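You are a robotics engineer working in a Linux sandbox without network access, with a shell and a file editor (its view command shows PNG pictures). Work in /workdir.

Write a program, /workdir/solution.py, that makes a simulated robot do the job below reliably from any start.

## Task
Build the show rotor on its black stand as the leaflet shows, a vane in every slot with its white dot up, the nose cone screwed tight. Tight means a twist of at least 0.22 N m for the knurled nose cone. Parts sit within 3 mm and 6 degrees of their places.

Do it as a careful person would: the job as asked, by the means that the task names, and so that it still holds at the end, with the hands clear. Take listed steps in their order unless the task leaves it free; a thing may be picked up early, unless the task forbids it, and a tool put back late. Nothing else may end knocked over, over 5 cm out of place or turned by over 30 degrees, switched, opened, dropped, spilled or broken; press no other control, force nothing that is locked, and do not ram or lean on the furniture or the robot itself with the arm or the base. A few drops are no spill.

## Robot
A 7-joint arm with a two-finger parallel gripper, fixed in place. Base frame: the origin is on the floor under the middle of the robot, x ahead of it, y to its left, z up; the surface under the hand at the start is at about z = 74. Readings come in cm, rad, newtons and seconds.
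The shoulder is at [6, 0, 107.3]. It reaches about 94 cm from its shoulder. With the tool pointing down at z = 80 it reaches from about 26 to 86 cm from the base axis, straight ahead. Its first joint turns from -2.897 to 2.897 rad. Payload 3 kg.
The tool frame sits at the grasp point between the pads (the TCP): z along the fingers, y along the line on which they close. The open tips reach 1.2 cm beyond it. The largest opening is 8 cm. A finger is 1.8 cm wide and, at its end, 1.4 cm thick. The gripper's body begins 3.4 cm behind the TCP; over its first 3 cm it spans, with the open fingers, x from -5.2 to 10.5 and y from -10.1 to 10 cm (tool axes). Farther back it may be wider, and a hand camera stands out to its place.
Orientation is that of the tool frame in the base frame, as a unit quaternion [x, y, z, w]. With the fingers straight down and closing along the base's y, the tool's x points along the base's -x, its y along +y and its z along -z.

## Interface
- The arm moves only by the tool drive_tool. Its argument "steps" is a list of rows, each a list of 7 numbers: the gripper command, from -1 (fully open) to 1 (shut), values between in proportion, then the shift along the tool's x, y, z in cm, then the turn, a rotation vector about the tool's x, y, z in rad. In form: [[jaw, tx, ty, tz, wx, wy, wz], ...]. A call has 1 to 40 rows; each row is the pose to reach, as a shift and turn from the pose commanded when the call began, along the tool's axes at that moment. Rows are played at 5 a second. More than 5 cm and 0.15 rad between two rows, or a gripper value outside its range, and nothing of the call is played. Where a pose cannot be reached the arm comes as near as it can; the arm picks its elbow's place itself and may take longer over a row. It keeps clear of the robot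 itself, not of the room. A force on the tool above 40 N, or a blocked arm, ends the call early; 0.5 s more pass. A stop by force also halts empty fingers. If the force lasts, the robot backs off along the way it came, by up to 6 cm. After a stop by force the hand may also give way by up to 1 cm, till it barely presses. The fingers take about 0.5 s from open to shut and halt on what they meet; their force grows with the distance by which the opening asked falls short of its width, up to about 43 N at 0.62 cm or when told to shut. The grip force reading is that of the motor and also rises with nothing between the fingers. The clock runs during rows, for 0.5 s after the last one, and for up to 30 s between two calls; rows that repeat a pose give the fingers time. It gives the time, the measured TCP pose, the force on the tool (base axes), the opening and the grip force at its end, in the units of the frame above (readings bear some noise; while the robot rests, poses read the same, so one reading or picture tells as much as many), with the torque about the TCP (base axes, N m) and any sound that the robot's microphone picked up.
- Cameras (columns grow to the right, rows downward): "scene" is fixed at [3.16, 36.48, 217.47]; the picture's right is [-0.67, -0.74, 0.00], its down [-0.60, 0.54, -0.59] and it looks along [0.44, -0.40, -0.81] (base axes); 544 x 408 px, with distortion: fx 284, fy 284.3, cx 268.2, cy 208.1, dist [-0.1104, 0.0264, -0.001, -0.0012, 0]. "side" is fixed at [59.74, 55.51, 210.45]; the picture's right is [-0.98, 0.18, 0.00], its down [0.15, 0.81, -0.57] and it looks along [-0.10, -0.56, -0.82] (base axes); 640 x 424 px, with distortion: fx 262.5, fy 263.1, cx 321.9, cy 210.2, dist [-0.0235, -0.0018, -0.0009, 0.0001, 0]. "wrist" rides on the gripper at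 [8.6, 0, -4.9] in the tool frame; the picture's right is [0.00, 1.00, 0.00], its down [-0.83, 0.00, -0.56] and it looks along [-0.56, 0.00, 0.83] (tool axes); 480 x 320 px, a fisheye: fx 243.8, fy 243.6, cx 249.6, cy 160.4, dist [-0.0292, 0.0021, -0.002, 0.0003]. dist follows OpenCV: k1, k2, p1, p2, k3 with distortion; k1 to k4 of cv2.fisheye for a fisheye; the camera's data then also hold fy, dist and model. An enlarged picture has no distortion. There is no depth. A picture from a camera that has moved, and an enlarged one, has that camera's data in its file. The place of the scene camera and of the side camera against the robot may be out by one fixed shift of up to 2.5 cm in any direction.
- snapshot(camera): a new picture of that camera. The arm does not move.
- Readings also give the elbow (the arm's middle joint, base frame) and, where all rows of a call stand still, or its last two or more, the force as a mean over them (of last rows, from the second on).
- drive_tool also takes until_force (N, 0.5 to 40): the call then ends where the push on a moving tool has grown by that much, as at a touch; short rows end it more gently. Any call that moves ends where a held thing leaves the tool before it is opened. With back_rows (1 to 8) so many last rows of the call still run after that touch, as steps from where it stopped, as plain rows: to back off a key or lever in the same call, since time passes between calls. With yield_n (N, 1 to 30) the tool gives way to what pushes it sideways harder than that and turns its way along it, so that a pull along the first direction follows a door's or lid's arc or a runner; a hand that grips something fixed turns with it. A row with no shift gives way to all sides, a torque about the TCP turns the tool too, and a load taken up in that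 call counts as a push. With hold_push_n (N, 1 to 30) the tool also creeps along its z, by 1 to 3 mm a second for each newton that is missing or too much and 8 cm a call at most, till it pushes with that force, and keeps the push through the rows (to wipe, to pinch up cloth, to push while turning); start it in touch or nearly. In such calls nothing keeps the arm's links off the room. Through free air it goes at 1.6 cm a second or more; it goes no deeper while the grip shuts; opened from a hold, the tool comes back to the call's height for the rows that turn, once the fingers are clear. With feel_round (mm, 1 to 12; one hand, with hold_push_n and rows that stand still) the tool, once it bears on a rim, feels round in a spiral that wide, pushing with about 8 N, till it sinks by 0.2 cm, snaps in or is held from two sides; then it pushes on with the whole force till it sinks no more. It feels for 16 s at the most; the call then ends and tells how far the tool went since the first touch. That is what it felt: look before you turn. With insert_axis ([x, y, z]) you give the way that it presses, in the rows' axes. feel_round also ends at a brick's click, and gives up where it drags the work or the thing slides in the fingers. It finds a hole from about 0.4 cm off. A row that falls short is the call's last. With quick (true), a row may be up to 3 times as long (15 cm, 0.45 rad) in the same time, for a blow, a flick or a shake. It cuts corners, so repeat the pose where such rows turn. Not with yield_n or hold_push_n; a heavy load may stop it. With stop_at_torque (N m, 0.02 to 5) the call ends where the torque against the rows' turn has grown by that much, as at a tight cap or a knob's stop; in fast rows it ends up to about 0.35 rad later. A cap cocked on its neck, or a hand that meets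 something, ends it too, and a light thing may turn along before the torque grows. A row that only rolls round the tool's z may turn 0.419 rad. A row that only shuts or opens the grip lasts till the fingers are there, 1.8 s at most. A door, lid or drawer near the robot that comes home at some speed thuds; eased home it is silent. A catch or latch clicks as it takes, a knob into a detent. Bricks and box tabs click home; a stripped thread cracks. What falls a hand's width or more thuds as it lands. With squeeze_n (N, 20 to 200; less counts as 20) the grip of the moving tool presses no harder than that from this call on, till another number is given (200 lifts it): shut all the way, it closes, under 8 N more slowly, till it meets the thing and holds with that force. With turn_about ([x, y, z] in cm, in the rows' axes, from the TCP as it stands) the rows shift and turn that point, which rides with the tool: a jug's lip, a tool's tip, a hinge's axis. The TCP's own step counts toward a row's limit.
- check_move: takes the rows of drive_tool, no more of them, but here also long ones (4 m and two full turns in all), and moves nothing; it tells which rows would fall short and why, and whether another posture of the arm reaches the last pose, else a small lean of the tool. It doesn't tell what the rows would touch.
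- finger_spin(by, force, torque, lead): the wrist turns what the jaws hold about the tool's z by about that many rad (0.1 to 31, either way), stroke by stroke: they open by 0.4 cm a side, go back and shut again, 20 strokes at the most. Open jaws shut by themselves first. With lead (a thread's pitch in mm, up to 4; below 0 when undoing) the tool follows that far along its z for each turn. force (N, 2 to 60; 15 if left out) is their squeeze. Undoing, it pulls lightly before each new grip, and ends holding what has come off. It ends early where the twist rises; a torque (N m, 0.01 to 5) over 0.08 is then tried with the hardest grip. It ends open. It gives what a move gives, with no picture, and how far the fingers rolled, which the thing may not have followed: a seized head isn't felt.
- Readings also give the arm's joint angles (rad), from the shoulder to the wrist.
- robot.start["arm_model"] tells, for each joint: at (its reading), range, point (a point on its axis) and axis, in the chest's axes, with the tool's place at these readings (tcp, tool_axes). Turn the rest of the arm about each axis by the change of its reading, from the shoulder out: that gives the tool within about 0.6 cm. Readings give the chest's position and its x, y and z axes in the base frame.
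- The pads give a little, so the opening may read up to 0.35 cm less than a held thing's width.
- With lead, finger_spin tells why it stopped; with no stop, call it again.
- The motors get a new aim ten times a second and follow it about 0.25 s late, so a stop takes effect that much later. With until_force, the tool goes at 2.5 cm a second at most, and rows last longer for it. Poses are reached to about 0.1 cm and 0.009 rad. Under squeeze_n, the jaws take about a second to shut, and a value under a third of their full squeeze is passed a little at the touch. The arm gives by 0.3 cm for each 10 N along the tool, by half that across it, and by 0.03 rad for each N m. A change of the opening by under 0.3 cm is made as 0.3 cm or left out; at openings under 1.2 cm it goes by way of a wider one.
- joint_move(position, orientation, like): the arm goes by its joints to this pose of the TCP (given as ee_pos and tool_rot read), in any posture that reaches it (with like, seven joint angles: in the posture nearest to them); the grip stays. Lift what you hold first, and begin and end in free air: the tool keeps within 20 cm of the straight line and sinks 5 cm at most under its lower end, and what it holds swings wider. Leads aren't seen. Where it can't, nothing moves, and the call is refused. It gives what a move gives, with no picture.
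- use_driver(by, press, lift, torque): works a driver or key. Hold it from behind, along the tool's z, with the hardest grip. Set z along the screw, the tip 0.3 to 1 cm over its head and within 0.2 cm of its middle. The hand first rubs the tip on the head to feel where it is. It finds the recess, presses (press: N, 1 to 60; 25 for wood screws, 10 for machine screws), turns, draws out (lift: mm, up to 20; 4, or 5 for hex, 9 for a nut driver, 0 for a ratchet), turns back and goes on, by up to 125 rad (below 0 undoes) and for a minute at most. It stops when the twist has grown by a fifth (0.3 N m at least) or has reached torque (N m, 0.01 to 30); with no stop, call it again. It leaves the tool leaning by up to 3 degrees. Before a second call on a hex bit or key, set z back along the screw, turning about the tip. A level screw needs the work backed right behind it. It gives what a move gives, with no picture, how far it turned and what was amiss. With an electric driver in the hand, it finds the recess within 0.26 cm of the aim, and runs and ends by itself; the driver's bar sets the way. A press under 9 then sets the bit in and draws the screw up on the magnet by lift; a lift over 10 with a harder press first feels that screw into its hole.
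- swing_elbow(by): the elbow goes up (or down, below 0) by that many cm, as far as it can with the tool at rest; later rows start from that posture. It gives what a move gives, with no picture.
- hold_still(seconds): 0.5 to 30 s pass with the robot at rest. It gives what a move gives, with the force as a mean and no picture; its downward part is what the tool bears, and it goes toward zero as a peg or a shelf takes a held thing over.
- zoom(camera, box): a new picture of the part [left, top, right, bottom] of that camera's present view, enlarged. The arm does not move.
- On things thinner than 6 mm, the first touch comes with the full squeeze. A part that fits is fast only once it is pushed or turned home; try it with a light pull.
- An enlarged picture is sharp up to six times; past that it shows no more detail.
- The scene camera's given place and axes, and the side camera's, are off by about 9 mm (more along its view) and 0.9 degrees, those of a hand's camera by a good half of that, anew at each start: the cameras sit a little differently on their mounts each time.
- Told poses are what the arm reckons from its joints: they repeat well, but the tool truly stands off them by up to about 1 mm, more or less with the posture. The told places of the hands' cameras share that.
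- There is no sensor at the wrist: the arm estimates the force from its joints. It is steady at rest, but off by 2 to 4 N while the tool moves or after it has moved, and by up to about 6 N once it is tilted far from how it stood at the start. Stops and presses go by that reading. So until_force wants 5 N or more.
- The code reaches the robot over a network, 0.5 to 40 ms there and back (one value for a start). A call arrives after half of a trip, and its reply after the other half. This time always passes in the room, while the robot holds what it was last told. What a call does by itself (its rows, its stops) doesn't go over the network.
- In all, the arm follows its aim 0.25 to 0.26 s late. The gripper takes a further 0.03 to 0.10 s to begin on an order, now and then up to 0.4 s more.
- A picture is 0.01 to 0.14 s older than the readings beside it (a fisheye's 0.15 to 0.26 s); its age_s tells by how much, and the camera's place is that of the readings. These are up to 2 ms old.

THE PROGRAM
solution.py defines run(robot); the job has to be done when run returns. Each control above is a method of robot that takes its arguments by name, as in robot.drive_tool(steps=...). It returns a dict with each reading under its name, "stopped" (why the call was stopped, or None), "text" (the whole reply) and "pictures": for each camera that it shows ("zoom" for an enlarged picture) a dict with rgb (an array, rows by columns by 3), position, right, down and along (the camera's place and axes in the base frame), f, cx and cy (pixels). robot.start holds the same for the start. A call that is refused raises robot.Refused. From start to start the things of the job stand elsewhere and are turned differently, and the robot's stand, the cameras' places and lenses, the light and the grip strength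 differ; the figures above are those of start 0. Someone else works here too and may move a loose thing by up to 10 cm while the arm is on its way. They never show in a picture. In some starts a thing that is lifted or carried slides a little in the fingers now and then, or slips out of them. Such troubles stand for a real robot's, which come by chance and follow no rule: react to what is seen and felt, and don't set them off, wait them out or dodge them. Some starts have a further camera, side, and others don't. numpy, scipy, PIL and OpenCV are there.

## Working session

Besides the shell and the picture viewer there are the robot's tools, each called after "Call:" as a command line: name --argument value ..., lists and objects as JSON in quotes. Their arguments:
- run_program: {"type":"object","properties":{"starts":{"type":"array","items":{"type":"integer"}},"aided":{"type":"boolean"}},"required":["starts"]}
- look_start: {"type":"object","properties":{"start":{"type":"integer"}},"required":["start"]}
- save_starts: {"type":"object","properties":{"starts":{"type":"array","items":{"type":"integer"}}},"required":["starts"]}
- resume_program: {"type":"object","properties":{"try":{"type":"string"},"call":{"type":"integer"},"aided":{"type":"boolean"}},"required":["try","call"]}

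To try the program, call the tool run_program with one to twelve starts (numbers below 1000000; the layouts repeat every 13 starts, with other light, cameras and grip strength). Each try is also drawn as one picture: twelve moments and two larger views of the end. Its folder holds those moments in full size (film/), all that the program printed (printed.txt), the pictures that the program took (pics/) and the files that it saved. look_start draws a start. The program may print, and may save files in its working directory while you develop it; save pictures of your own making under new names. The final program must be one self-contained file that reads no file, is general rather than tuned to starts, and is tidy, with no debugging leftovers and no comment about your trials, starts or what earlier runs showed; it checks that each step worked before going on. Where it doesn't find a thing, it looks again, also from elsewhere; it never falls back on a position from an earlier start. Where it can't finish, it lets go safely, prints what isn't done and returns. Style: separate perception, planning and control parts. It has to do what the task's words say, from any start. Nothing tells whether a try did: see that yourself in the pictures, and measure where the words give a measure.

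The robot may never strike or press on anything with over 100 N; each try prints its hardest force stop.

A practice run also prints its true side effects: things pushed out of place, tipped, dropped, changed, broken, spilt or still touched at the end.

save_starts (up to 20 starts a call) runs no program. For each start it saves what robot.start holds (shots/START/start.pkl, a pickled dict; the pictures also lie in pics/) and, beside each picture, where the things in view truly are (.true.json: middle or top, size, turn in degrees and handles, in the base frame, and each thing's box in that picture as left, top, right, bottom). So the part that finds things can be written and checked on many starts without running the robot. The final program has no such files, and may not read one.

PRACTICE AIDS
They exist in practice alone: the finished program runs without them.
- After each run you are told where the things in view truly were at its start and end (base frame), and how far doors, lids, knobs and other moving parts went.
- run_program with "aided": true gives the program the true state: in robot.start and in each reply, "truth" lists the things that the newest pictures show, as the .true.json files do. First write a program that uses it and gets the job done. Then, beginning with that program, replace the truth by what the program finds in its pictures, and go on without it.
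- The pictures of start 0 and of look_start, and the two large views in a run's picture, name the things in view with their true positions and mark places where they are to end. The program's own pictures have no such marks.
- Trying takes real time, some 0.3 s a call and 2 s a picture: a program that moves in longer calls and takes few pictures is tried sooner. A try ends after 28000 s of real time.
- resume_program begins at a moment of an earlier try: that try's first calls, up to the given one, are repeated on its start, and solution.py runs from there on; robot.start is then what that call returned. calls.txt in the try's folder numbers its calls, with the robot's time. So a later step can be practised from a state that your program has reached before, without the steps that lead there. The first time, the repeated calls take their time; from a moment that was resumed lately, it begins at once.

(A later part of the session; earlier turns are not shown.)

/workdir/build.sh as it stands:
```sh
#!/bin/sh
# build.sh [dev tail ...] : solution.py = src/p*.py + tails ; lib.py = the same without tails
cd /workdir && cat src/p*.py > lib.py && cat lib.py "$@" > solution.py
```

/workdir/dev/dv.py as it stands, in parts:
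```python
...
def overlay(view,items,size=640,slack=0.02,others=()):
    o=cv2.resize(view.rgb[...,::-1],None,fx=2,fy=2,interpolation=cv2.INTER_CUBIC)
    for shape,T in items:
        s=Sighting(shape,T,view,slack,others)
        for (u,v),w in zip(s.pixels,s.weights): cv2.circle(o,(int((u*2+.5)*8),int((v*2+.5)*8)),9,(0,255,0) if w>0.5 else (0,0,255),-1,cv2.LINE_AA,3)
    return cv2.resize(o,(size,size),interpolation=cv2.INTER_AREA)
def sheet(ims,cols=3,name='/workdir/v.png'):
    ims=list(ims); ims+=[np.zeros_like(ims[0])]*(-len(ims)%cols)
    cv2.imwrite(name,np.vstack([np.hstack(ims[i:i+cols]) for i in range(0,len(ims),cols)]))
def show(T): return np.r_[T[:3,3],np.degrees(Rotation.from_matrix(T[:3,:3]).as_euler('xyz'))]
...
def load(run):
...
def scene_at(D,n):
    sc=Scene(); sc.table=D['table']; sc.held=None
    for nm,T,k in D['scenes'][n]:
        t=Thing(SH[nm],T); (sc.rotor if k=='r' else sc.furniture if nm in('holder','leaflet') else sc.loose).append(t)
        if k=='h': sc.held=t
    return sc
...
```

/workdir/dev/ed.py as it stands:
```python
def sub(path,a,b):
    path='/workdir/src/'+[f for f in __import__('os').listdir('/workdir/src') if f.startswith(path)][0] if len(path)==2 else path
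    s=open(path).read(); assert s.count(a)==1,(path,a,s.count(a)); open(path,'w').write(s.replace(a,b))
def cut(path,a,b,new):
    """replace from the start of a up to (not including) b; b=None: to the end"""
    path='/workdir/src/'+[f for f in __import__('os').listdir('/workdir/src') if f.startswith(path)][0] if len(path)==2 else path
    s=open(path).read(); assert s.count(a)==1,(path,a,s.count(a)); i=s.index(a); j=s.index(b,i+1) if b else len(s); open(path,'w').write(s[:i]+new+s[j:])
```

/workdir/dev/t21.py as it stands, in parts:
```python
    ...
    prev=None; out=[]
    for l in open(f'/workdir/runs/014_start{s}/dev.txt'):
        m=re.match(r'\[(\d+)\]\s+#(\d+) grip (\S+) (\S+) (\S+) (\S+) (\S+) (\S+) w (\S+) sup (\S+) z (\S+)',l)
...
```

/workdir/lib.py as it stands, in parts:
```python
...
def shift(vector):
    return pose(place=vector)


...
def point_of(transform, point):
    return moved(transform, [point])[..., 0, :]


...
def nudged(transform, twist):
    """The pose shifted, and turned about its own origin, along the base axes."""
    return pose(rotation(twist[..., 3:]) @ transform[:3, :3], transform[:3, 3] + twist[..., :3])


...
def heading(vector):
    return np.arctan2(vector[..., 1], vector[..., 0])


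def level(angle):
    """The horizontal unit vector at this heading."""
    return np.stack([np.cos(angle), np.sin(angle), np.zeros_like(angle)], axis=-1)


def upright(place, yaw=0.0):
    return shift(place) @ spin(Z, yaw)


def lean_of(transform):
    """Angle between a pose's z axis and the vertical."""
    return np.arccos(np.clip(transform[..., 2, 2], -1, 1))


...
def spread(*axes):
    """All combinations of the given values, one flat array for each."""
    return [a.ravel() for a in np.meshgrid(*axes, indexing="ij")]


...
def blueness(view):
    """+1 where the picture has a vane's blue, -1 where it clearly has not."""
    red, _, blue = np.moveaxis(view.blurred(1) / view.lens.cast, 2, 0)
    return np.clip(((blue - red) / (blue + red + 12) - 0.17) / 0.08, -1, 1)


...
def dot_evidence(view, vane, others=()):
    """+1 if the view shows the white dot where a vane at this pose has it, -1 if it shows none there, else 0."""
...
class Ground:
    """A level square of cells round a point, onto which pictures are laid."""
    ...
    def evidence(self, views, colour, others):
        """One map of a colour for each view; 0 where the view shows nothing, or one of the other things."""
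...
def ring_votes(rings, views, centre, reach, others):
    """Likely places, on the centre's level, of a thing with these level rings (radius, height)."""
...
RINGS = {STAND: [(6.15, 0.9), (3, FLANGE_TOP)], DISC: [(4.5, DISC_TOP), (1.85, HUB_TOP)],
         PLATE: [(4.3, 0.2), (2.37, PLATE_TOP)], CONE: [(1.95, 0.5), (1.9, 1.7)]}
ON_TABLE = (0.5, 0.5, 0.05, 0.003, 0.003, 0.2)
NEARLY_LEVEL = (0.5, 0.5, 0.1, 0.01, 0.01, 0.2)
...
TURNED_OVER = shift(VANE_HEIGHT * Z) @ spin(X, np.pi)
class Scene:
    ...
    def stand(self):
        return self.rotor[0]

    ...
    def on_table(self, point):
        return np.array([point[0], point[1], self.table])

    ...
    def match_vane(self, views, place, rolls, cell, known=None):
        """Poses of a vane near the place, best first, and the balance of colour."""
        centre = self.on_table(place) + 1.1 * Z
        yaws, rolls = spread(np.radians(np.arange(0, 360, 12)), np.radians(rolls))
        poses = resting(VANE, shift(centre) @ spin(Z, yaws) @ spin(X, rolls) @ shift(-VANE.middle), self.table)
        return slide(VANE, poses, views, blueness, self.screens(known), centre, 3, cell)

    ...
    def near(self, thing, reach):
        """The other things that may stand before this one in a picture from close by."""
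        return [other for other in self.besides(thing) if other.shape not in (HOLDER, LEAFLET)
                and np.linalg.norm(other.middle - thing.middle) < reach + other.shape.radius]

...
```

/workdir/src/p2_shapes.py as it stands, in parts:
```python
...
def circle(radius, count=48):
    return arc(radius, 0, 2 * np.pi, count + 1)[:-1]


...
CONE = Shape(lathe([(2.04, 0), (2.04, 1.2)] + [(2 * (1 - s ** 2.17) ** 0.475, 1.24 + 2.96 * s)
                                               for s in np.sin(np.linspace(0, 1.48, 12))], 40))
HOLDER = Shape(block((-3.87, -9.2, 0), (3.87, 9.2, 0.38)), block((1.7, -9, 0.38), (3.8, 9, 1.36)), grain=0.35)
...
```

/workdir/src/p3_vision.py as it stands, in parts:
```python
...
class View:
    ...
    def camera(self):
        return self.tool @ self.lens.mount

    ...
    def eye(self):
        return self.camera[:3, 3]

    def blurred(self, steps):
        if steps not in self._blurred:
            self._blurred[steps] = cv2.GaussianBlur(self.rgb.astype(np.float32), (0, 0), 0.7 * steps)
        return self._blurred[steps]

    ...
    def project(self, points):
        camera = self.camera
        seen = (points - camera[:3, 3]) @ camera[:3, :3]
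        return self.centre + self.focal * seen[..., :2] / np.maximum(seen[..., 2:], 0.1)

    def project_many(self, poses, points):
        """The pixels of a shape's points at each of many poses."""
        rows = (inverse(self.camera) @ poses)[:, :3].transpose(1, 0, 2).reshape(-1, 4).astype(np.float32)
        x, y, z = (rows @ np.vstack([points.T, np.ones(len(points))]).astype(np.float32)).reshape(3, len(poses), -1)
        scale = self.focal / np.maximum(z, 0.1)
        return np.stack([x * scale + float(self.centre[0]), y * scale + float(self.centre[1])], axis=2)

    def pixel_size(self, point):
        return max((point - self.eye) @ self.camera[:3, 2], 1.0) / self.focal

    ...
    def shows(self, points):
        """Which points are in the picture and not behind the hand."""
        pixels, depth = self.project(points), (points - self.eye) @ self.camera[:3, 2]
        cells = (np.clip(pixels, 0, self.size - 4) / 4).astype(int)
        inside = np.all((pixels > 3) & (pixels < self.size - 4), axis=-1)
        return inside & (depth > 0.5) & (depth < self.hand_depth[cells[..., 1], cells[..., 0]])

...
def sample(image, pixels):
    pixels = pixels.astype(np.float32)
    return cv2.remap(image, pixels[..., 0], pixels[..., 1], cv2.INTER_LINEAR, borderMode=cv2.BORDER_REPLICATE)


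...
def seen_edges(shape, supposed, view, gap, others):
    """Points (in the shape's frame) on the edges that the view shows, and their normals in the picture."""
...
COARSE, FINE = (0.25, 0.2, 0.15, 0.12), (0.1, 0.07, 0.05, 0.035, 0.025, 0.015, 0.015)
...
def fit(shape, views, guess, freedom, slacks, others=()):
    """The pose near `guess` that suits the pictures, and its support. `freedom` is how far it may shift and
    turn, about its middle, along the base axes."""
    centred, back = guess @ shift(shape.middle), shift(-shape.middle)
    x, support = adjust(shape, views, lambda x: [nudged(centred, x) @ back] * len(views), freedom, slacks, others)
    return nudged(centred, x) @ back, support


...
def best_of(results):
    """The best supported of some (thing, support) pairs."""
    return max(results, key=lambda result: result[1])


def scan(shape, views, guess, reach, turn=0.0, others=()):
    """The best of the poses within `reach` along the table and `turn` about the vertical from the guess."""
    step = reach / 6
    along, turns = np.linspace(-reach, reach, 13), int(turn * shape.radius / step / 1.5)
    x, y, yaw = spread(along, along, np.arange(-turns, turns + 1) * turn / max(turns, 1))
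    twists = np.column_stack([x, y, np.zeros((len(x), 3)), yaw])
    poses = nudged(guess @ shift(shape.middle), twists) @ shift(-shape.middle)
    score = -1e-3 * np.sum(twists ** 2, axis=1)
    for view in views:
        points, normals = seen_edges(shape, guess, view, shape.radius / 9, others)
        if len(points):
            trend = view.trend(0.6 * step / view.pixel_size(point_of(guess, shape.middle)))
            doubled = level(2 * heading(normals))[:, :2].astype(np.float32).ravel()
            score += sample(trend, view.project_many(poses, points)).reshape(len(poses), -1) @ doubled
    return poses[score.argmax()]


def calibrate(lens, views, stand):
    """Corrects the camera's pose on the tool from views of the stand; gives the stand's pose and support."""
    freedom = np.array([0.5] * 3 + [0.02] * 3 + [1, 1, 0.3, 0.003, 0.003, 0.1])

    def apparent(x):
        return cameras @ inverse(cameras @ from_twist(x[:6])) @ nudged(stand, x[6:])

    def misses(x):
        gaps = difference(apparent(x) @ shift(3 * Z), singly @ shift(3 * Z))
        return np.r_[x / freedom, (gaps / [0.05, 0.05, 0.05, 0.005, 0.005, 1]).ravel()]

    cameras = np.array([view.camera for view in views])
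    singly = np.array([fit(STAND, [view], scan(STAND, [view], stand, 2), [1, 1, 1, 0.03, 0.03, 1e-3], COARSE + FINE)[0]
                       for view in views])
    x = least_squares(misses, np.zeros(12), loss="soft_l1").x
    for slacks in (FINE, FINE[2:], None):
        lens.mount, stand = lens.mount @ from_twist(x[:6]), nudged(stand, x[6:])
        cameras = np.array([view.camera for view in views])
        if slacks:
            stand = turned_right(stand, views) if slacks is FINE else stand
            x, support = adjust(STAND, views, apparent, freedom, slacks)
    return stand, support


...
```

```bash
cd /workdir && python3 - <<'EOF'
import json,glob
for s in (9,1,3):
    for f in glob.glob(f'shots/{s}/pics/*scene*.true.json'):
        T=json.load(open(f)); T=T if isinstance(T,list) else T.get('things',T)
        print(s,[(t['name'],t.get('middle') or t.get('top')) for t in T if 'cone' in t['name']])
EOF
grep survey runs/014_start9/dev.txt | head -2; grep survey runs/014_start1/dev.txt | head -2;  grep survey runs/014_start3/dev.txt | head -1; cat dev/t10.py
```

```text
9 [('knurled nose cone', None)]
1 [('knurled nose cone', None)]
3 [('knurled nose cone', None)]
[35] survey #11 v(83,21) v(73,-34) v(61,-15) v(58,-26) v(58,7) v(63,30) v(61,22) v(69,-14) v(69,7) v(44,-26) p(62,-40) d(52,22) c(71,-2) l(95,-8) h(72,21) h(74,-18)
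[80] survey #16 v(83,21) v(73,-34) v(61,-15) v(58,-26) v(63,30) v(58,7) v(61,22) v(69,-14) v(69,7) v(44,-26) p(62,-40) d(52,22) c(77,1) l(95,-8) h(72,21) h(74,-18)
[38] survey #11 v(66,44) v(84,22) v(53,55) v(31,79) v(39,55) v(57,62) v(57,27) v(27,63) v(39,41) v(63,15) p(46,32) d(25,50) c(50,63) l(78,65) h(43,66) h(69,34)
[123] survey #20 v(66,44) v(84,22) v(31,79) v(39,55) v(57,27) v(27,63) v(39,41) v(38,21) v(63,15) v(31,30) p(46,32) d(25,50) c(52,20) l(78,65) h(43,66) h(69,34)
[35] survey #11 v(78,50) v(67,31) v(58,27) v(68,5) v(58,44) v(67,36) v(68,17) v(81,-10) v(58,-11) v(49,-15) p(48,-3) d(42,30) c(69,29) l(86,16) h(67,-6) h(67,36)
from dv import *
ims=[]
for s in map(int,sys.argv[1:]):
    D=pickle.load(open(f'runs/007_start{s}/log.pkl','rb')); lens=Lens(wrist())
    V=[View(l['pic'],lens,l['tool'][:3,3],l['width']) for l in D['log']][1:]; lens.balance(V)
    tr=D['start']['truth']; c=np.median([t['centre'] for t in tr],0); sc=Scene()
    t=time.time(); st,sup=sc.find_round(STAND,V[2:4],c,50); sc.rotor=[st]; print(sup,time.time()-t); sc.find_furniture(V); print(time.time()-t); sc.find_parts(V,[DISC,PLATE,CONE]+[VANE]*10); print(time.time()-t,len(sc.things))
    ims+=[overlay(v,[(t.shape,t.pose) for t in sc.things],slack=0.2) for v in (V[1],V[2],V[3])]
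sheet(ims,3)
```

```bash
cd /workdir && python3 - <<'EOF'
import json,glob
for s in (9,1,3):
    for f in glob.glob(f'shots/{s}/pics/*scene*.true.json'):
        T=json.load(open(f)); T=T if isinstance(T,list) else T.get('things',T)
        print(s,[t for t in T if 'cone' in t['name']])
EOF
python3 - <<'EOF'
import sys; sys.path.insert(0,'/workdir/dev')
from dv import *
import json,glob
ims=[]
for s in range(1,13):
    D,L=load(f'014_start{s}'); T=json.load(open(glob.glob(f'/workdir/shots/{s}/pics/*scene*.true.json')[0])); T=T if isinstance(T,list) else T.get('things',T)
    c=np.array([t['centre'] for t in T if 'cone' in t['name']][0]); got=[]
    for n in range(2,6):
        v=L[n]
        if v.tag=='survey' and v.shows(c[None])[0]:
            u=v.project(c); got.append(cv2.resize(cv2.getRectSubPix(v.rgb[...,::-1].copy(),(70,70),tuple(map(float,u))),(160,160),interpolation=cv2.INTER_CUBIC))
    got=(got+[np.zeros((160,160,3),np.uint8)]*2)[:2]; o=np.vstack(got); cv2.putText(o,str(s),(3,15),0,.6,(0,255,255),2); ims.append(o)
sheet(ims,6)
EOF
```

```text
9 [{'name': 'knurled nose cone', 'centre': [71.4, -1.6, 76.1], 'size': [4.0, 4.0, 4.2], 'yaw': -68.0, 'tilt': 0, 'foot_top_z': [74.0, 78.2], 'box': [247, 280, 255, 289]}]
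1 [{'name': 'knurled nose cone', 'centre': [52.1, 19.5, 76.1], 'size': [4.0, 4.0, 4.2], 'yaw': -31.0, 'tilt': 0, 'foot_top_z': [74.0, 78.2], 'box': [320, 223, 327, 230]}]
3 [{'name': 'knurled nose cone', 'centre': [69.5, -22.5, 76.1], 'size': [4.0, 4.0, 4.2], 'yaw': 17.0, 'tilt': 0, 'foot_top_z': [74.0, 78.2], 'box': [238, 242, 246, 252]}]
```

View /workdir/v.png

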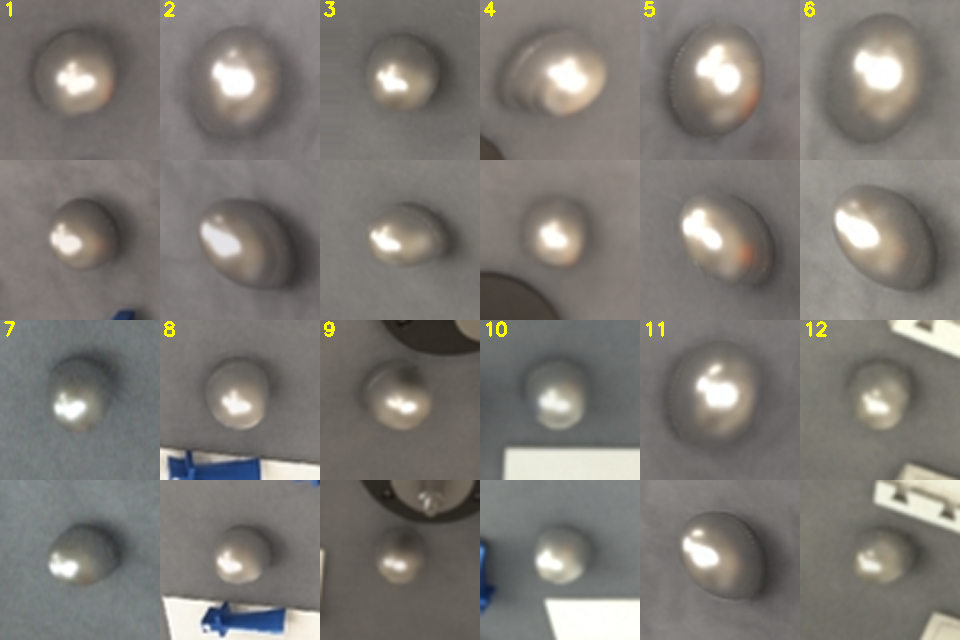

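```bash
cd /workdir && cat dev/ed.py && grep -h "inspect cone\|inspect plate" runs/014_*/dev.txt runs/011*/dev.txt | cut -c1-100 | head -30; cat > dev/t22.py <<'EOF'
from dv import *
D,L=load('014_start4'); sc=scene_at(D,11); V=[L[n] for n in range(2,6)]
import json,glob
T=json.load(open(glob.glob(f'/workdir/shots/4/pics/*scene*.true.json')[0]))
print([(t['centre'],t['size'],t['yaw'],t['tilt']) for t in (T if isinstance(T,list) else T['things']) if abs(t['centre'][0]-60.9)<1 and abs(t['centre'][1]+4.9)<1])
print(open('runs/014_start4/dev.txt').read().split('\n')[1])
c=np.array([60.9,-4.9,75.4]); ims=[]
for v in V:
    if v.shows(c[None])[0]:
        u=tuple(map(float,v.project(c))); b=cv2.cvtColor(((blueness(v)+1)*127).astype(np.uint8),cv2.COLOR_GRAY2BGR)
        for im in (v.rgb[...,::-1].copy(),b): ims.append(cv2.resize(cv2.getRectSubPix(im,(120,120),u),(300,300),interpolation=cv2.INTER_CUBIC))
sheet(ims,4)
print(sc.match_vane(V,c,(0,90,-90),0.25)[1])
EOF
python3 dev/t22.py
```

```text
def sub(path,a,b):
    path='/workdir/src/'+[f for f in __import__('os').listdir('/workdir/src') if f.startswith(path)][0] if len(path)==2 else path
    s=open(path).read(); assert s.count(a)==1,(path,a,s.count(a)); open(path,'w').write(s.replace(a,b))
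def cut(path,a,b,new):
    """replace from the start of a up to (not including) b; b=None: to the end"""
    path='/workdir/src/'+[f for f in __import__('os').listdir('/workdir/src') if f.startswith(path)][0] if len(path)==2 else path
    s=open(path).read(); assert s.count(a)==1,(path,a,s.count(a)); i=s.index(a); j=s.index(b,i+1) if b else len(s); open(path,'w').write(s[:i]+new+s[j:])
[90]  #15 inspect cone False 50.42 63.02 73.99 -0.0 -0.0 0.1 sup 0.23>0.26(13)
[116]  #18 inspect cone False 69.34 28.81 73.88 0.0 0.0 0.6 sup 0.32>0.32(13)
[122]  #24 inspect cone True 47.48 22.05 74.17 0.2 -0.5 -0.9 sup 0.80
[682]  #112 inspect plate True 63.56 -59.13 74.04 -0.2 0.1 -2.9 sup 0.71
[709]  #117 inspect cone True 48.42 -52.36 74.14 -0.5 -0.6 2.8 sup 0.61>0.62(13)
[393]  #72 inspect cone True 70.24 -16.14 74.13 0.3 -0.1 -1.1 sup 0.84
[570]  #112 inspect plate True 50.59 -7.00 74.05 0.0 0.1 -0.6 sup 0.80
[592]  #117 inspect cone True 70.34 -16.19 74.14 -0.2 -0.5 -1.4 sup 0.81
[66]  #12 inspect cone False 71.42 -1.58 73.96 -0.0 -0.0 1.3 sup 0.08>0.08(13)
[455]  #90 inspect plate True 62.38 -40.16 73.99 0.1 -0.0 0.3 sup 0.76
[480]  #95 inspect cone False 77.14 0.68 73.95 0.0 -0.0 0.2 sup 0.28>0.30(13)
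[503]  #100 inspect cone False 77.17 0.69 73.95 0.0 -0.0 -0.3 sup 0.29>0.30(13)
[525]  #105 inspect cone False 77.16 0.70 73.95 0.0 -0.0 -0.5 sup 0.31>0.32(13)
[547]  #110 inspect cone False 77.19 0.67 73.94 0.0 -0.0 -1.0 sup 0.29>0.31(13)
[569]  #115 inspect cone False 77.16 0.73 73.95 0.0 -0.0 -1.1 sup 0.26>0.31(13)
[592]  #120 inspect cone False 77.17 0.70 73.95 0.0 -0.0 -0.5 sup 0.26>0.31(13)
[615]  #125 inspect cone False 77.16 0.73 73.95 0.0 -0.0 -0.5 sup 0.28>0.29(13)
[638]  #130 inspect cone False 77.20 0.69 73.94 0.0 -0.0 0.0 sup 0.26>0.29(13)
[435]  #81 inspect plate True 46.16 1.45 74.03 -0.2 0.2 1.6 sup 0.81
[462]  #86 inspect cone True 87.81 -8.73 73.90 -0.2 -0.2 2.5 sup 0.40
[486]  #88 inspect cone True 42.52 31.15 74.08 -0.2 -0.6 59.0 sup 0.81
[([60.9, -4.9, 75.4], [6.4, 2.0, 2.4], 100.0, 24)]
[88] survey #23 v(74,39) v(75,11) v(75,25) v(76,55) v(63,24) v(73,1) v(66,-16) v(65,37) v(55,0) p(56,35) d(50,55) c(47,22) l(89,22) h(66,2) h(66,41)
0.16046815
```

View /workdir/v.png

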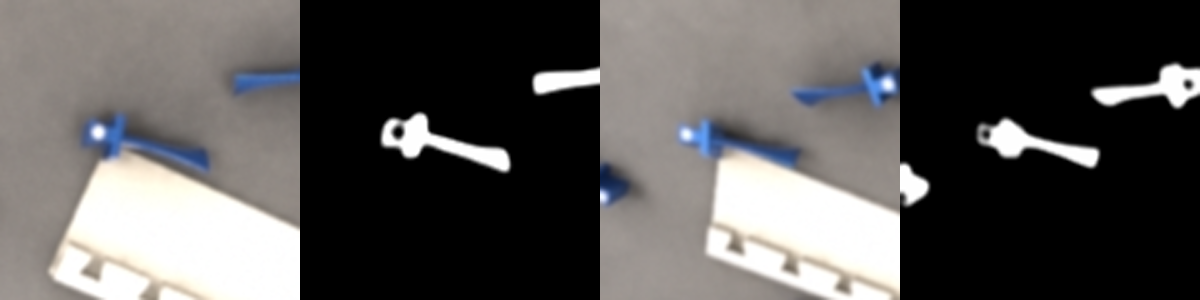

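```bash
cd /workdir && PYTHONPATH=dev python3 - <<'EOF'
from ed import *
cut('p3','def scan(','def calibrate(','''def scan(shape, views, guess, reach, turn=0.0, others=(), axes=np.eye(3), count=1):
    """The best few poses within `reach` along the first two axes, and `turn` about the third, from the guess."""
    step = reach / 6
    along, turns = np.linspace(-reach, reach, 13), int(turn * shape.radius / step / 1.5)
    x, y, yaw = spread(along, along, np.arange(-turns, turns + 1) * turn / max(turns, 1))
    twists = np.hstack([np.column_stack([x, y]) @ axes[:2], np.outer(yaw, axes[2])])
    poses = nudged(guess @ shift(shape.middle), twists) @ shift(-shape.middle)
    score = -1e-3 * np.sum(twists ** 2, axis=1)
    for view in views:
        points, normals = seen_edges(shape, guess, view, shape.radius / 9, others)
        if len(points):
            trend = view.trend(0.6 * step / view.pixel_size(point_of(guess, shape.middle)))
            doubled = level(2 * heading(normals))[:, :2].astype(np.float32).ravel()
            score += sample(trend, view.project_many(poses, points)).reshape(len(poses), -1) @ doubled
    peaks = np.flatnonzero(score == ndimage.maximum_filter(score.reshape(13, 13, -1), 3).ravel())
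    return poses[peaks[np.argsort(-score[peaks])[:count]]]


''')
sub('p3','''    singly = np.array([fit(STAND, [view], scan(STAND, [view], stand, 2), [1, 1, 1, 0.03, 0.03, 1e-3], COARSE + FINE)[0]
                       for view in views])''','''    singly = np.array([fit(STAND, [view], *scan(STAND, [view], stand, 2), [1, 1, 1, 0.03, 0.03, 1e-3], COARSE + FINE)[0]
                       for view in views])''')
EOF
./build.sh && cat > dev/t23.py <<'EOF'
from dv import *
ims=[]
for run,n in (('014_start9',95),('014_start9',110),('011',86),('014_start7',117),('014_start4',24)):
    D,L=load(run); sc=scene_at(D,n); th=[t for t in sc.loose if t.shape is CONE][0]; v=L[n]; oth=sc.near(th,8); res=[]
    for reach in (1.2,0.6):
      for g in scan(CONE,[v],th.pose,reach,0,oth,count=4):
        for fr in (NEARLY_LEVEL,):
            f,s=fit(CONE,[v],g,fr,COARSE+FINE,oth); res.append((f,s)); print(run,n,reach,show(g)[:2],show(f),round(s,2))
    ims.append(overlay(v,[(CONE,best_of(res)[0])],480))
sheet(ims,3)
EOF
python3 dev/t23.py
```

```text
014_start9 95 1.2 [76.343  1.282] [76.205  1.393 73.825  0.02   0.13  -1.237] 0.28
014_start9 95 1.2 [77.143  0.682] [77.164  0.706 74.084  0.296  0.475 -1.642] 0.83
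014_start9 95 1.2 [77.743  1.882] [77.749  1.886 73.933 -0.283  0.081 -1.668] 0.14
014_start9 95 1.2 [78.343  1.282] [78.399  1.248 73.949  0.037  0.006 -0.196] 0.13
014_start9 95 0.6 [77.143  0.682] [77.164  0.706 74.084  0.296  0.475 -1.642] 0.83
014_start9 95 0.6 [76.543  1.282] [76.303  1.468 73.86   0.401 -0.074  1.671] 0.27
014_start9 95 0.6 [77.643  0.382] [77.544  0.451 73.845  0.105  0.065  0.725] 0.3
014_start9 110 1.2 [76.191  1.275] [76.15   1.265 73.85   0.048  0.19  -1.146] 0.29
014_start9 110 1.2 [77.191  0.675] [77.162  0.707 74.056  0.355  0.526 -3.033] 0.86
014_start9 110 1.2 [78.391  1.275] [78.428  1.219 73.882 -0.114  0.072 -3.111] 0.12
014_start9 110 0.6 [77.091  0.775] [77.162  0.706 74.057  0.351  0.529 -2.443] 0.86
014_start9 110 0.6 [76.591  1.275] [76.293  1.469 73.849  0.017  0.074 -3.084] 0.31
014_start9 110 0.6 [77.691  0.475] [77.558  0.461 73.844  0.368 -0.021  1.239] 0.3
011 86 1.2 [87.74  -8.744] [87.81  -8.733 73.896 -0.168 -0.18   2.495] 0.4
011 86 1.2 [86.14  -9.144] [85.978 -9.201 73.911 -0.01  -0.01  -2.545] 0.2
011 86 1.2 [88.34  -9.344] [88.505 -9.37  73.862 -0.072 -0.033  1.305] 0.17
011 86 0.6 [87.74  -8.744] [87.81  -8.733 73.896 -0.168 -0.18   2.495] 0.4
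011 86 0.6 [87.54  -8.544] [87.54  -8.484 73.933  0.144 -0.101  1.317] 0.6
011 86 0.6 [87.84  -8.244] [87.847 -8.322 73.877 -0.011  0.068  4.32 ] 0.29
011 86 0.6 [87.64  -7.944] [87.629 -7.814 73.9   -0.103 -0.048  4.018] 0.26
014_start7 117 1.2 [ 48.524 -52.4  ] [ 48.414 -52.364  74.133  -0.298  -0.403  -2.176] 0.61
014_start7 117 1.2 [ 49.524 -52.8  ] [ 49.582 -52.812  74.012  -0.007   0.006  -0.453] 0.15
014_start7 117 1.2 [ 47.724 -51.   ] [ 47.747 -51.169  74.046  -0.098  -0.026  -3.829] 0.17
014_start7 117 0.6 [ 48.424 -52.4  ] [ 48.414 -52.364  74.134  -0.321  -0.389  -0.028] 0.6
014_start7 117 0.6 [ 47.924 -52.   ] [ 48.064 -51.955  73.991   0.073  -0.5     1.289] 0.24
014_start7 117 0.6 [ 48.924 -52.   ] [ 48.826 -52.057  73.97    0.045   0.062   1.646] 0.16
014_start7 117 0.6 [ 48.924 -51.6  ] [ 49.021 -51.694  74.018  -0.083  -0.064   2.616] 0.13
014_start4 24 1.2 [47.476 22.022] [47.475 22.049 74.168  0.195 -0.547 -0.893] 0.8
014_start4 24 1.2 [48.676 22.822] [48.79  22.992 73.999  0.136  0.078 -1.293] 0.22
014_start4 24 1.2 [47.076 20.622] [47.023 20.595 73.947  0.538  0.133  0.771] 0.15
014_start4 24 1.2 [48.676 20.822] [48.889 20.618 73.98  -0.148  0.023 -1.194] 0.17
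014_start4 24 0.6 [47.476 22.022] [47.475 22.049 74.168  0.195 -0.547 -0.893] 0.8
014_start4 24 0.6 [46.976 21.822] [47.059 21.828 73.988  0.252 -0.128  0.532] 0.31
014_start4 24 0.6 [46.876 22.322] [46.791 22.354 73.945  0.159  0.086  0.636] 0.21
```

View /workdir/v.png

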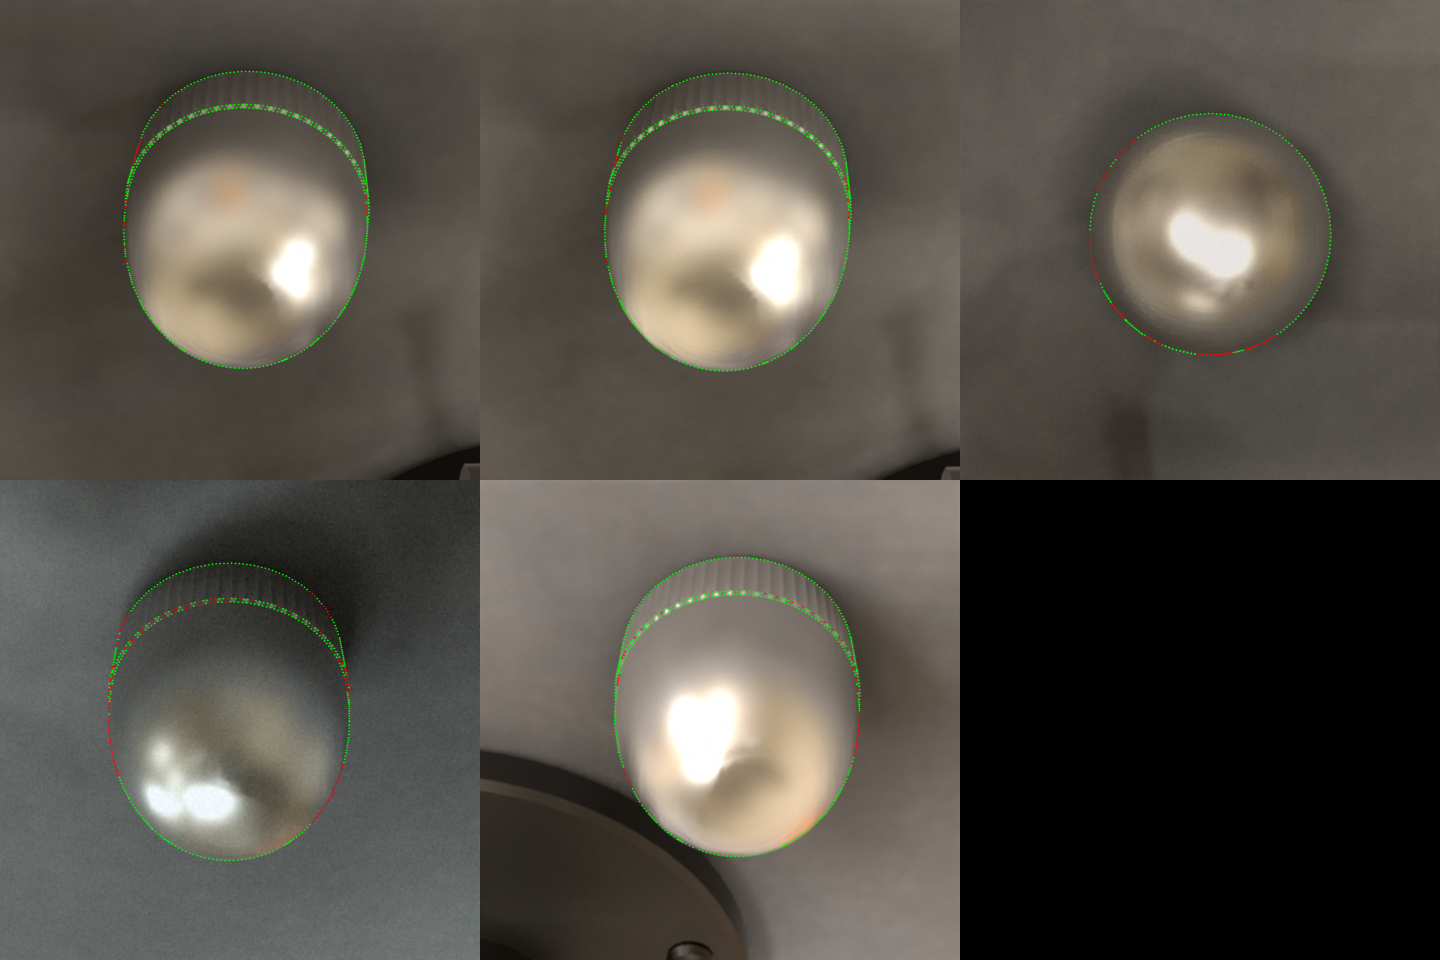

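```bash
cd /workdir && cat > dev/t24.py <<'EOF'
from dv import *
import json,glob,collections
cnt=collections.Counter()
for s in range(1,13):
    D,L=load(f'014_start{s}'); best={}
    for f in D['fits']:
        if f[0]=='vane' and len(f[1])==1 and f[4]>best.get(f[1][0],(0,))[0] and f[4]>0.58: best[f[1][0]]=(f[4],f[3])
    odd=[]
    for n,(sup,T) in best.items():
        v=L[n]; e=(dot_evidence(v,T),dot_evidence(v,T@TURNED_OVER)); up=lean_of(T)<0.8; cnt[(up,e)]+=1
        if e[1]>e[0]: odd.append((n,e,round(float(lean_of(T)),1)))
    print(s,odd)
print(cnt)
EOF
python3 dev/t24.py &
cat > dev/t25.py <<'EOF'
from dv import *
import json,glob
for s in range(1,13):
    D,L=load(f'014_start{s}'); T=json.load(open(glob.glob(f'/workdir/shots/{s}/pics/*scene*.true.json')[0])); T=T if isinstance(T,list) else T.get('things',T)
    c=np.array([t['centre'] for t in T if 'cone' in t['name']][0]); V=[L[n] for n in range(2,6)]
    n=[i for i,l in enumerate(D['log']) if l['tag']=='pick'][0]; sc=scene_at(D,n); sc.loose=[t for t in sc.loose if t.shape is not CONE]
    g=Ground(sc.on_table(sc.stand.middle)+3.2*Z,55,0.3); m=g.evidence(V,paleness,sc.things)
    gl=ndimage.gaussian_filter(np.maximum(m,0).sum(0),2)/np.maximum(np.sum(m!=0,0),1); gl=gl-1.0*ndimage.gaussian_filter(gl,8)
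    P,val=g.peaks(gl,3,4); out=[]
    oth=[o for o in sc.things if o.shape is not HOLDER]
    R=ring_votes(RINGS[CONE],V,sc.on_table(sc.stand.middle),55,oth)
    for p,w in list(zip(P,val))+[(r,-1) for r in R]:
        near=[v for v in V if v.shows(sc.on_table(p)[None])[0]]
        if not near: continue
        f,sup=best_of([fit(CONE,near,q,ON_TABLE,COARSE,oth) for q in scan(CONE,near,upright(sc.on_table(p)),1.2,0,count=2)])
        out.append(('*' if np.linalg.norm(f[:2,3]-c[:2])<1 else '')+(f'g{w:.2f}' if w>=0 else 'r')+f':{sup:.2f}')
    print(s,*out)
EOF
python3 dev/t25.py; wait
```

```text
1 [(73, (-1, 0), 0.2)]
2 []
3 []
4 []
5 []
6 [(40, (-1, 0), 0.1)]
7 []
8 [(105, (-1, 0), 0.1)]
9 []
10 []
11 [(21, (-1, 0), 0.0), (24, (-1, 0), 0.0)]
12 [(21, (-1, 0), 0.3), (32, (-1, 0), 0.0)]
Counter({(np.True_, (1, 0)): 576, (np.False_, (1, 0)): 68, (np.False_, (0, 0)): 50, (np.True_, (0, 0)): 21, (np.False_, (0, -1)): 10, (np.True_, (-1, 0)): 7})Traceback (most recent call last):
  File "/workdir/dev/t25.py", line 6, in <module>
    n=[i for i,l in enumerate(D['log']) if l['tag']=='pick'][0]; sc=scene_at(D,n); sc.loose=[t for t in sc.loose if t.shape is not CONE]
      ~~~~~~~~~~~~~~~~~~~~~~~~~~~~~~~~~~~~~~~~~~~~~~~~~~~~~~^^^
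IndexError: list index out of range
```

```bash
cd /workdir && sed -i "s/n=\[i for i,l in enumerate(D\['log'\]) if l\['tag'\]=='pick'\]\[0\]/n=int(open(f'runs\/014_start{s}\/dev.txt').read().split('survey #')[1].split()[0])+1/" dev/t25.py && python3 dev/t25.py
```

```text
1 *g0.57:0.55 g0.39:0.32 g0.33:0.32 g0.25:0.25 *r:0.55 r:0.35 r:0.45 r:0.33 r:0.43
2 *g0.53:0.50 g0.23:0.57 g0.06:0.19 g0.00:0.21 *r:0.50 r:0.47 r:0.33 r:0.44 r:0.53
3 *g0.58:0.48 g0.17:0.32 g0.17:0.59 g0.14:0.07 *r:0.50 r:0.30 r:0.50 r:0.30 r:0.42
4 *g0.60:0.43 g0.26:0.37 g0.19:0.57 g0.05:0.51 *r:0.46 r:0.38 r:0.28 r:0.31 r:0.25
5 *g0.64:0.46 g0.28:0.05 g0.28:0.35 g0.20:0.56 *r:0.45 r:0.27 r:0.32 r:0.46 r:0.46
6 g0.66:0.36 *g0.53:0.51 g0.31:0.55 g0.11:0.29 *r:0.54 r:0.30 r:0.29 r:0.42 r:0.45
7 *g0.58:0.50 g0.49:0.16 g0.37:0.17 g0.23:0.13 r:0.30 r:0.39 r:0.46 r:0.31 *r:0.50
8 *g0.63:0.61 g0.18:0.22 g0.17:0.58 g0.09:0.59 *r:0.61 r:0.40 r:0.34 r:0.49 r:0.44
9 g1.16:0.20 g1.06:0.42 *g0.69:0.50 g0.59:0.63 *r:0.52 r:0.41 r:0.29 r:0.46 r:0.40
10 *g0.68:0.52 g0.51:0.33 g0.51:0.25 g0.51:0.24 *r:0.53 r:0.33 r:0.44 r:0.45 r:0.32
11 *g0.54:0.58 g0.25:0.58 g0.05:0.54 g0.02:0.10 *r:0.58 r:0.34 r:0.30 r:0.47 r:0.45
12 g0.90:0.40 g0.72:0.55 *g0.57:0.55 g0.31:0.23 *r:0.55 r:0.45 r:0.34 r:0.31 r:0.40
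```

```bash
cd /workdir && cat > dev/t25.py <<'EOF'
from dv import *
import json,glob
for s in range(1,13):
    D,L=load(f'014_start{s}'); T=json.load(open(glob.glob(f'/workdir/shots/{s}/pics/*scene*.true.json')[0])); T=T if isinstance(T,list) else T.get('things',T)
    c=np.array([t['centre'] for t in T if 'cone' in t['name']][0]); V=[L[n] for n in range(2,6)]
    n=int(open(f'runs/014_start{s}/dev.txt').read().split('survey #')[1].split()[0])+1; sc=scene_at(D,n); sc.loose=[t for t in sc.loose if t.shape is not CONE]
    g=Ground(sc.on_table(sc.stand.middle)+3.2*Z,55,0.3); oth=[o for o in sc.things if o.shape is not HOLDER]
    def glint(view):
        light=np.log(view.blurred(1).mean(axis=2)+10); cm=1/view.pixel_size(view.eye+view.camera[:3,2]*50)
        k=cv2.getStructuringElement(cv2.MORPH_ELLIPSE,(int(4.5*cm)|1,)*2)
        return np.clip(cv2.GaussianBlur(cv2.morphologyEx(light,cv2.MORPH_TOPHAT,k),(0,0),0.6*cm),1e-3,0.7)
    t0=time.time(); m=g.evidence(V,glint,sc.things)
    gl=m.sum(0)/np.maximum(np.sum(m!=0,0),2)
    P,val=g.peaks(ndimage.gaussian_filter(gl,2),3,4); out=[]; t1=time.time()-t0
    for p,w in list(zip(P,val)):
        near=[v for v in V if v.shows(sc.on_table(p)[None])[0]]
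        if not near: continue
        f,sup=best_of([fit(CONE,near,q,ON_TABLE,COARSE,oth) for q in scan(CONE,near,upright(sc.on_table(p)),1.2,0,count=2)])
        out.append(('*' if np.linalg.norm(f[:2,3]-c[:2])<1 else '')+f'g{w:.2f}:{sup:.2f}({p[0]:.0f},{p[1]:.0f})')
    print(s,*out,round(t1,1),V[0].size)
EOF
python3 dev/t25.py
```

```text
1 *g0.41:0.55(52,19) g0.22:0.25(41,43) g0.20:0.35(59,64) g0.16:0.14(79,46) 0.5 [480 480]
2 *g0.38:0.50(47,-15) g0.31:0.44(64,17) g0.30:0.28(56,24) g0.26:0.34(72,10) 0.5 [480 480]
3 *g0.37:0.48(69,-23) g0.33:0.37(64,17) g0.27:0.47(71,3) g0.24:0.23(57,23) 0.6 [480 480]
4 *g0.44:0.43(47,21) g0.17:0.29(75,6) g0.16:0.42(70,7) g0.14:0.32(76,36) 0.7 [480 480]
5 *g0.44:0.46(46,-12) g0.27:0.27(78,-0) g0.26:0.25(77,10) g0.26:0.28(63,15) 0.5 [480 480]
6 g0.45:0.42(64,14) *g0.37:0.53(42,-13) g0.32:0.35(74,-7) g0.28:0.35(73,6) 0.7 [480 480]
7 *g0.33:0.50(48,-53) g0.26:0.17(82,0) g0.25:0.29(56,-30) g0.21:0.32(54,-17) 0.5 [480 480]
8 *g0.44:0.61(70,-16) g0.33:0.54(83,-12) g0.29:0.39(84,10) g0.24:0.30(85,17) 0.4 [480 480]
9 *g0.37:0.52(71,-2) g0.28:0.28(84,10) g0.27:0.52(84,-28) g0.22:0.37(81,-11) 0.5 [480 480]
10 *g0.52:0.52(67,29) g0.20:0.34(65,54) g0.20:0.29(77,27) g0.18:0.37(57,46) 0.5 [480 480]
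11 *g0.43:0.58(46,-10) g0.18:0.35(52,24) g0.17:0.51(81,42) g0.16:0.25(75,3) 0.4 [480 480]
12 *g0.36:0.55(81,-2) g0.29:0.28(83,18) g0.28:0.18(84,38) g0.26:0.43(88,45) 0.5 [480 480]
```

```bash
cd /workdir && cat > dev/t26.py <<'EOF'
from dv import *
ims=[]
for s,p in ((6,(64,14)),(3,(64,17)),(8,(83,-12))):
    D,L=load(f'014_start{s}'); n=int(open(f'runs/014_start{s}/dev.txt').read().split('survey #')[1].split()[0])+1; sc=scene_at(D,n); c=np.r_[p,77.2]
    v=[L[n] for n in range(2,6) if L[n].shows(c[None])[0]][0]
    o=overlay(v,[(t.shape,t.pose) for t in sc.things],480,slack=0.2); cv2.circle(o,tuple(v.project(c).astype(int).tolist()),12,(255,0,255),1); ims.append(o)
sheet(ims,3)
EOF
python3 dev/t26.py
```

```text
(no output)
```

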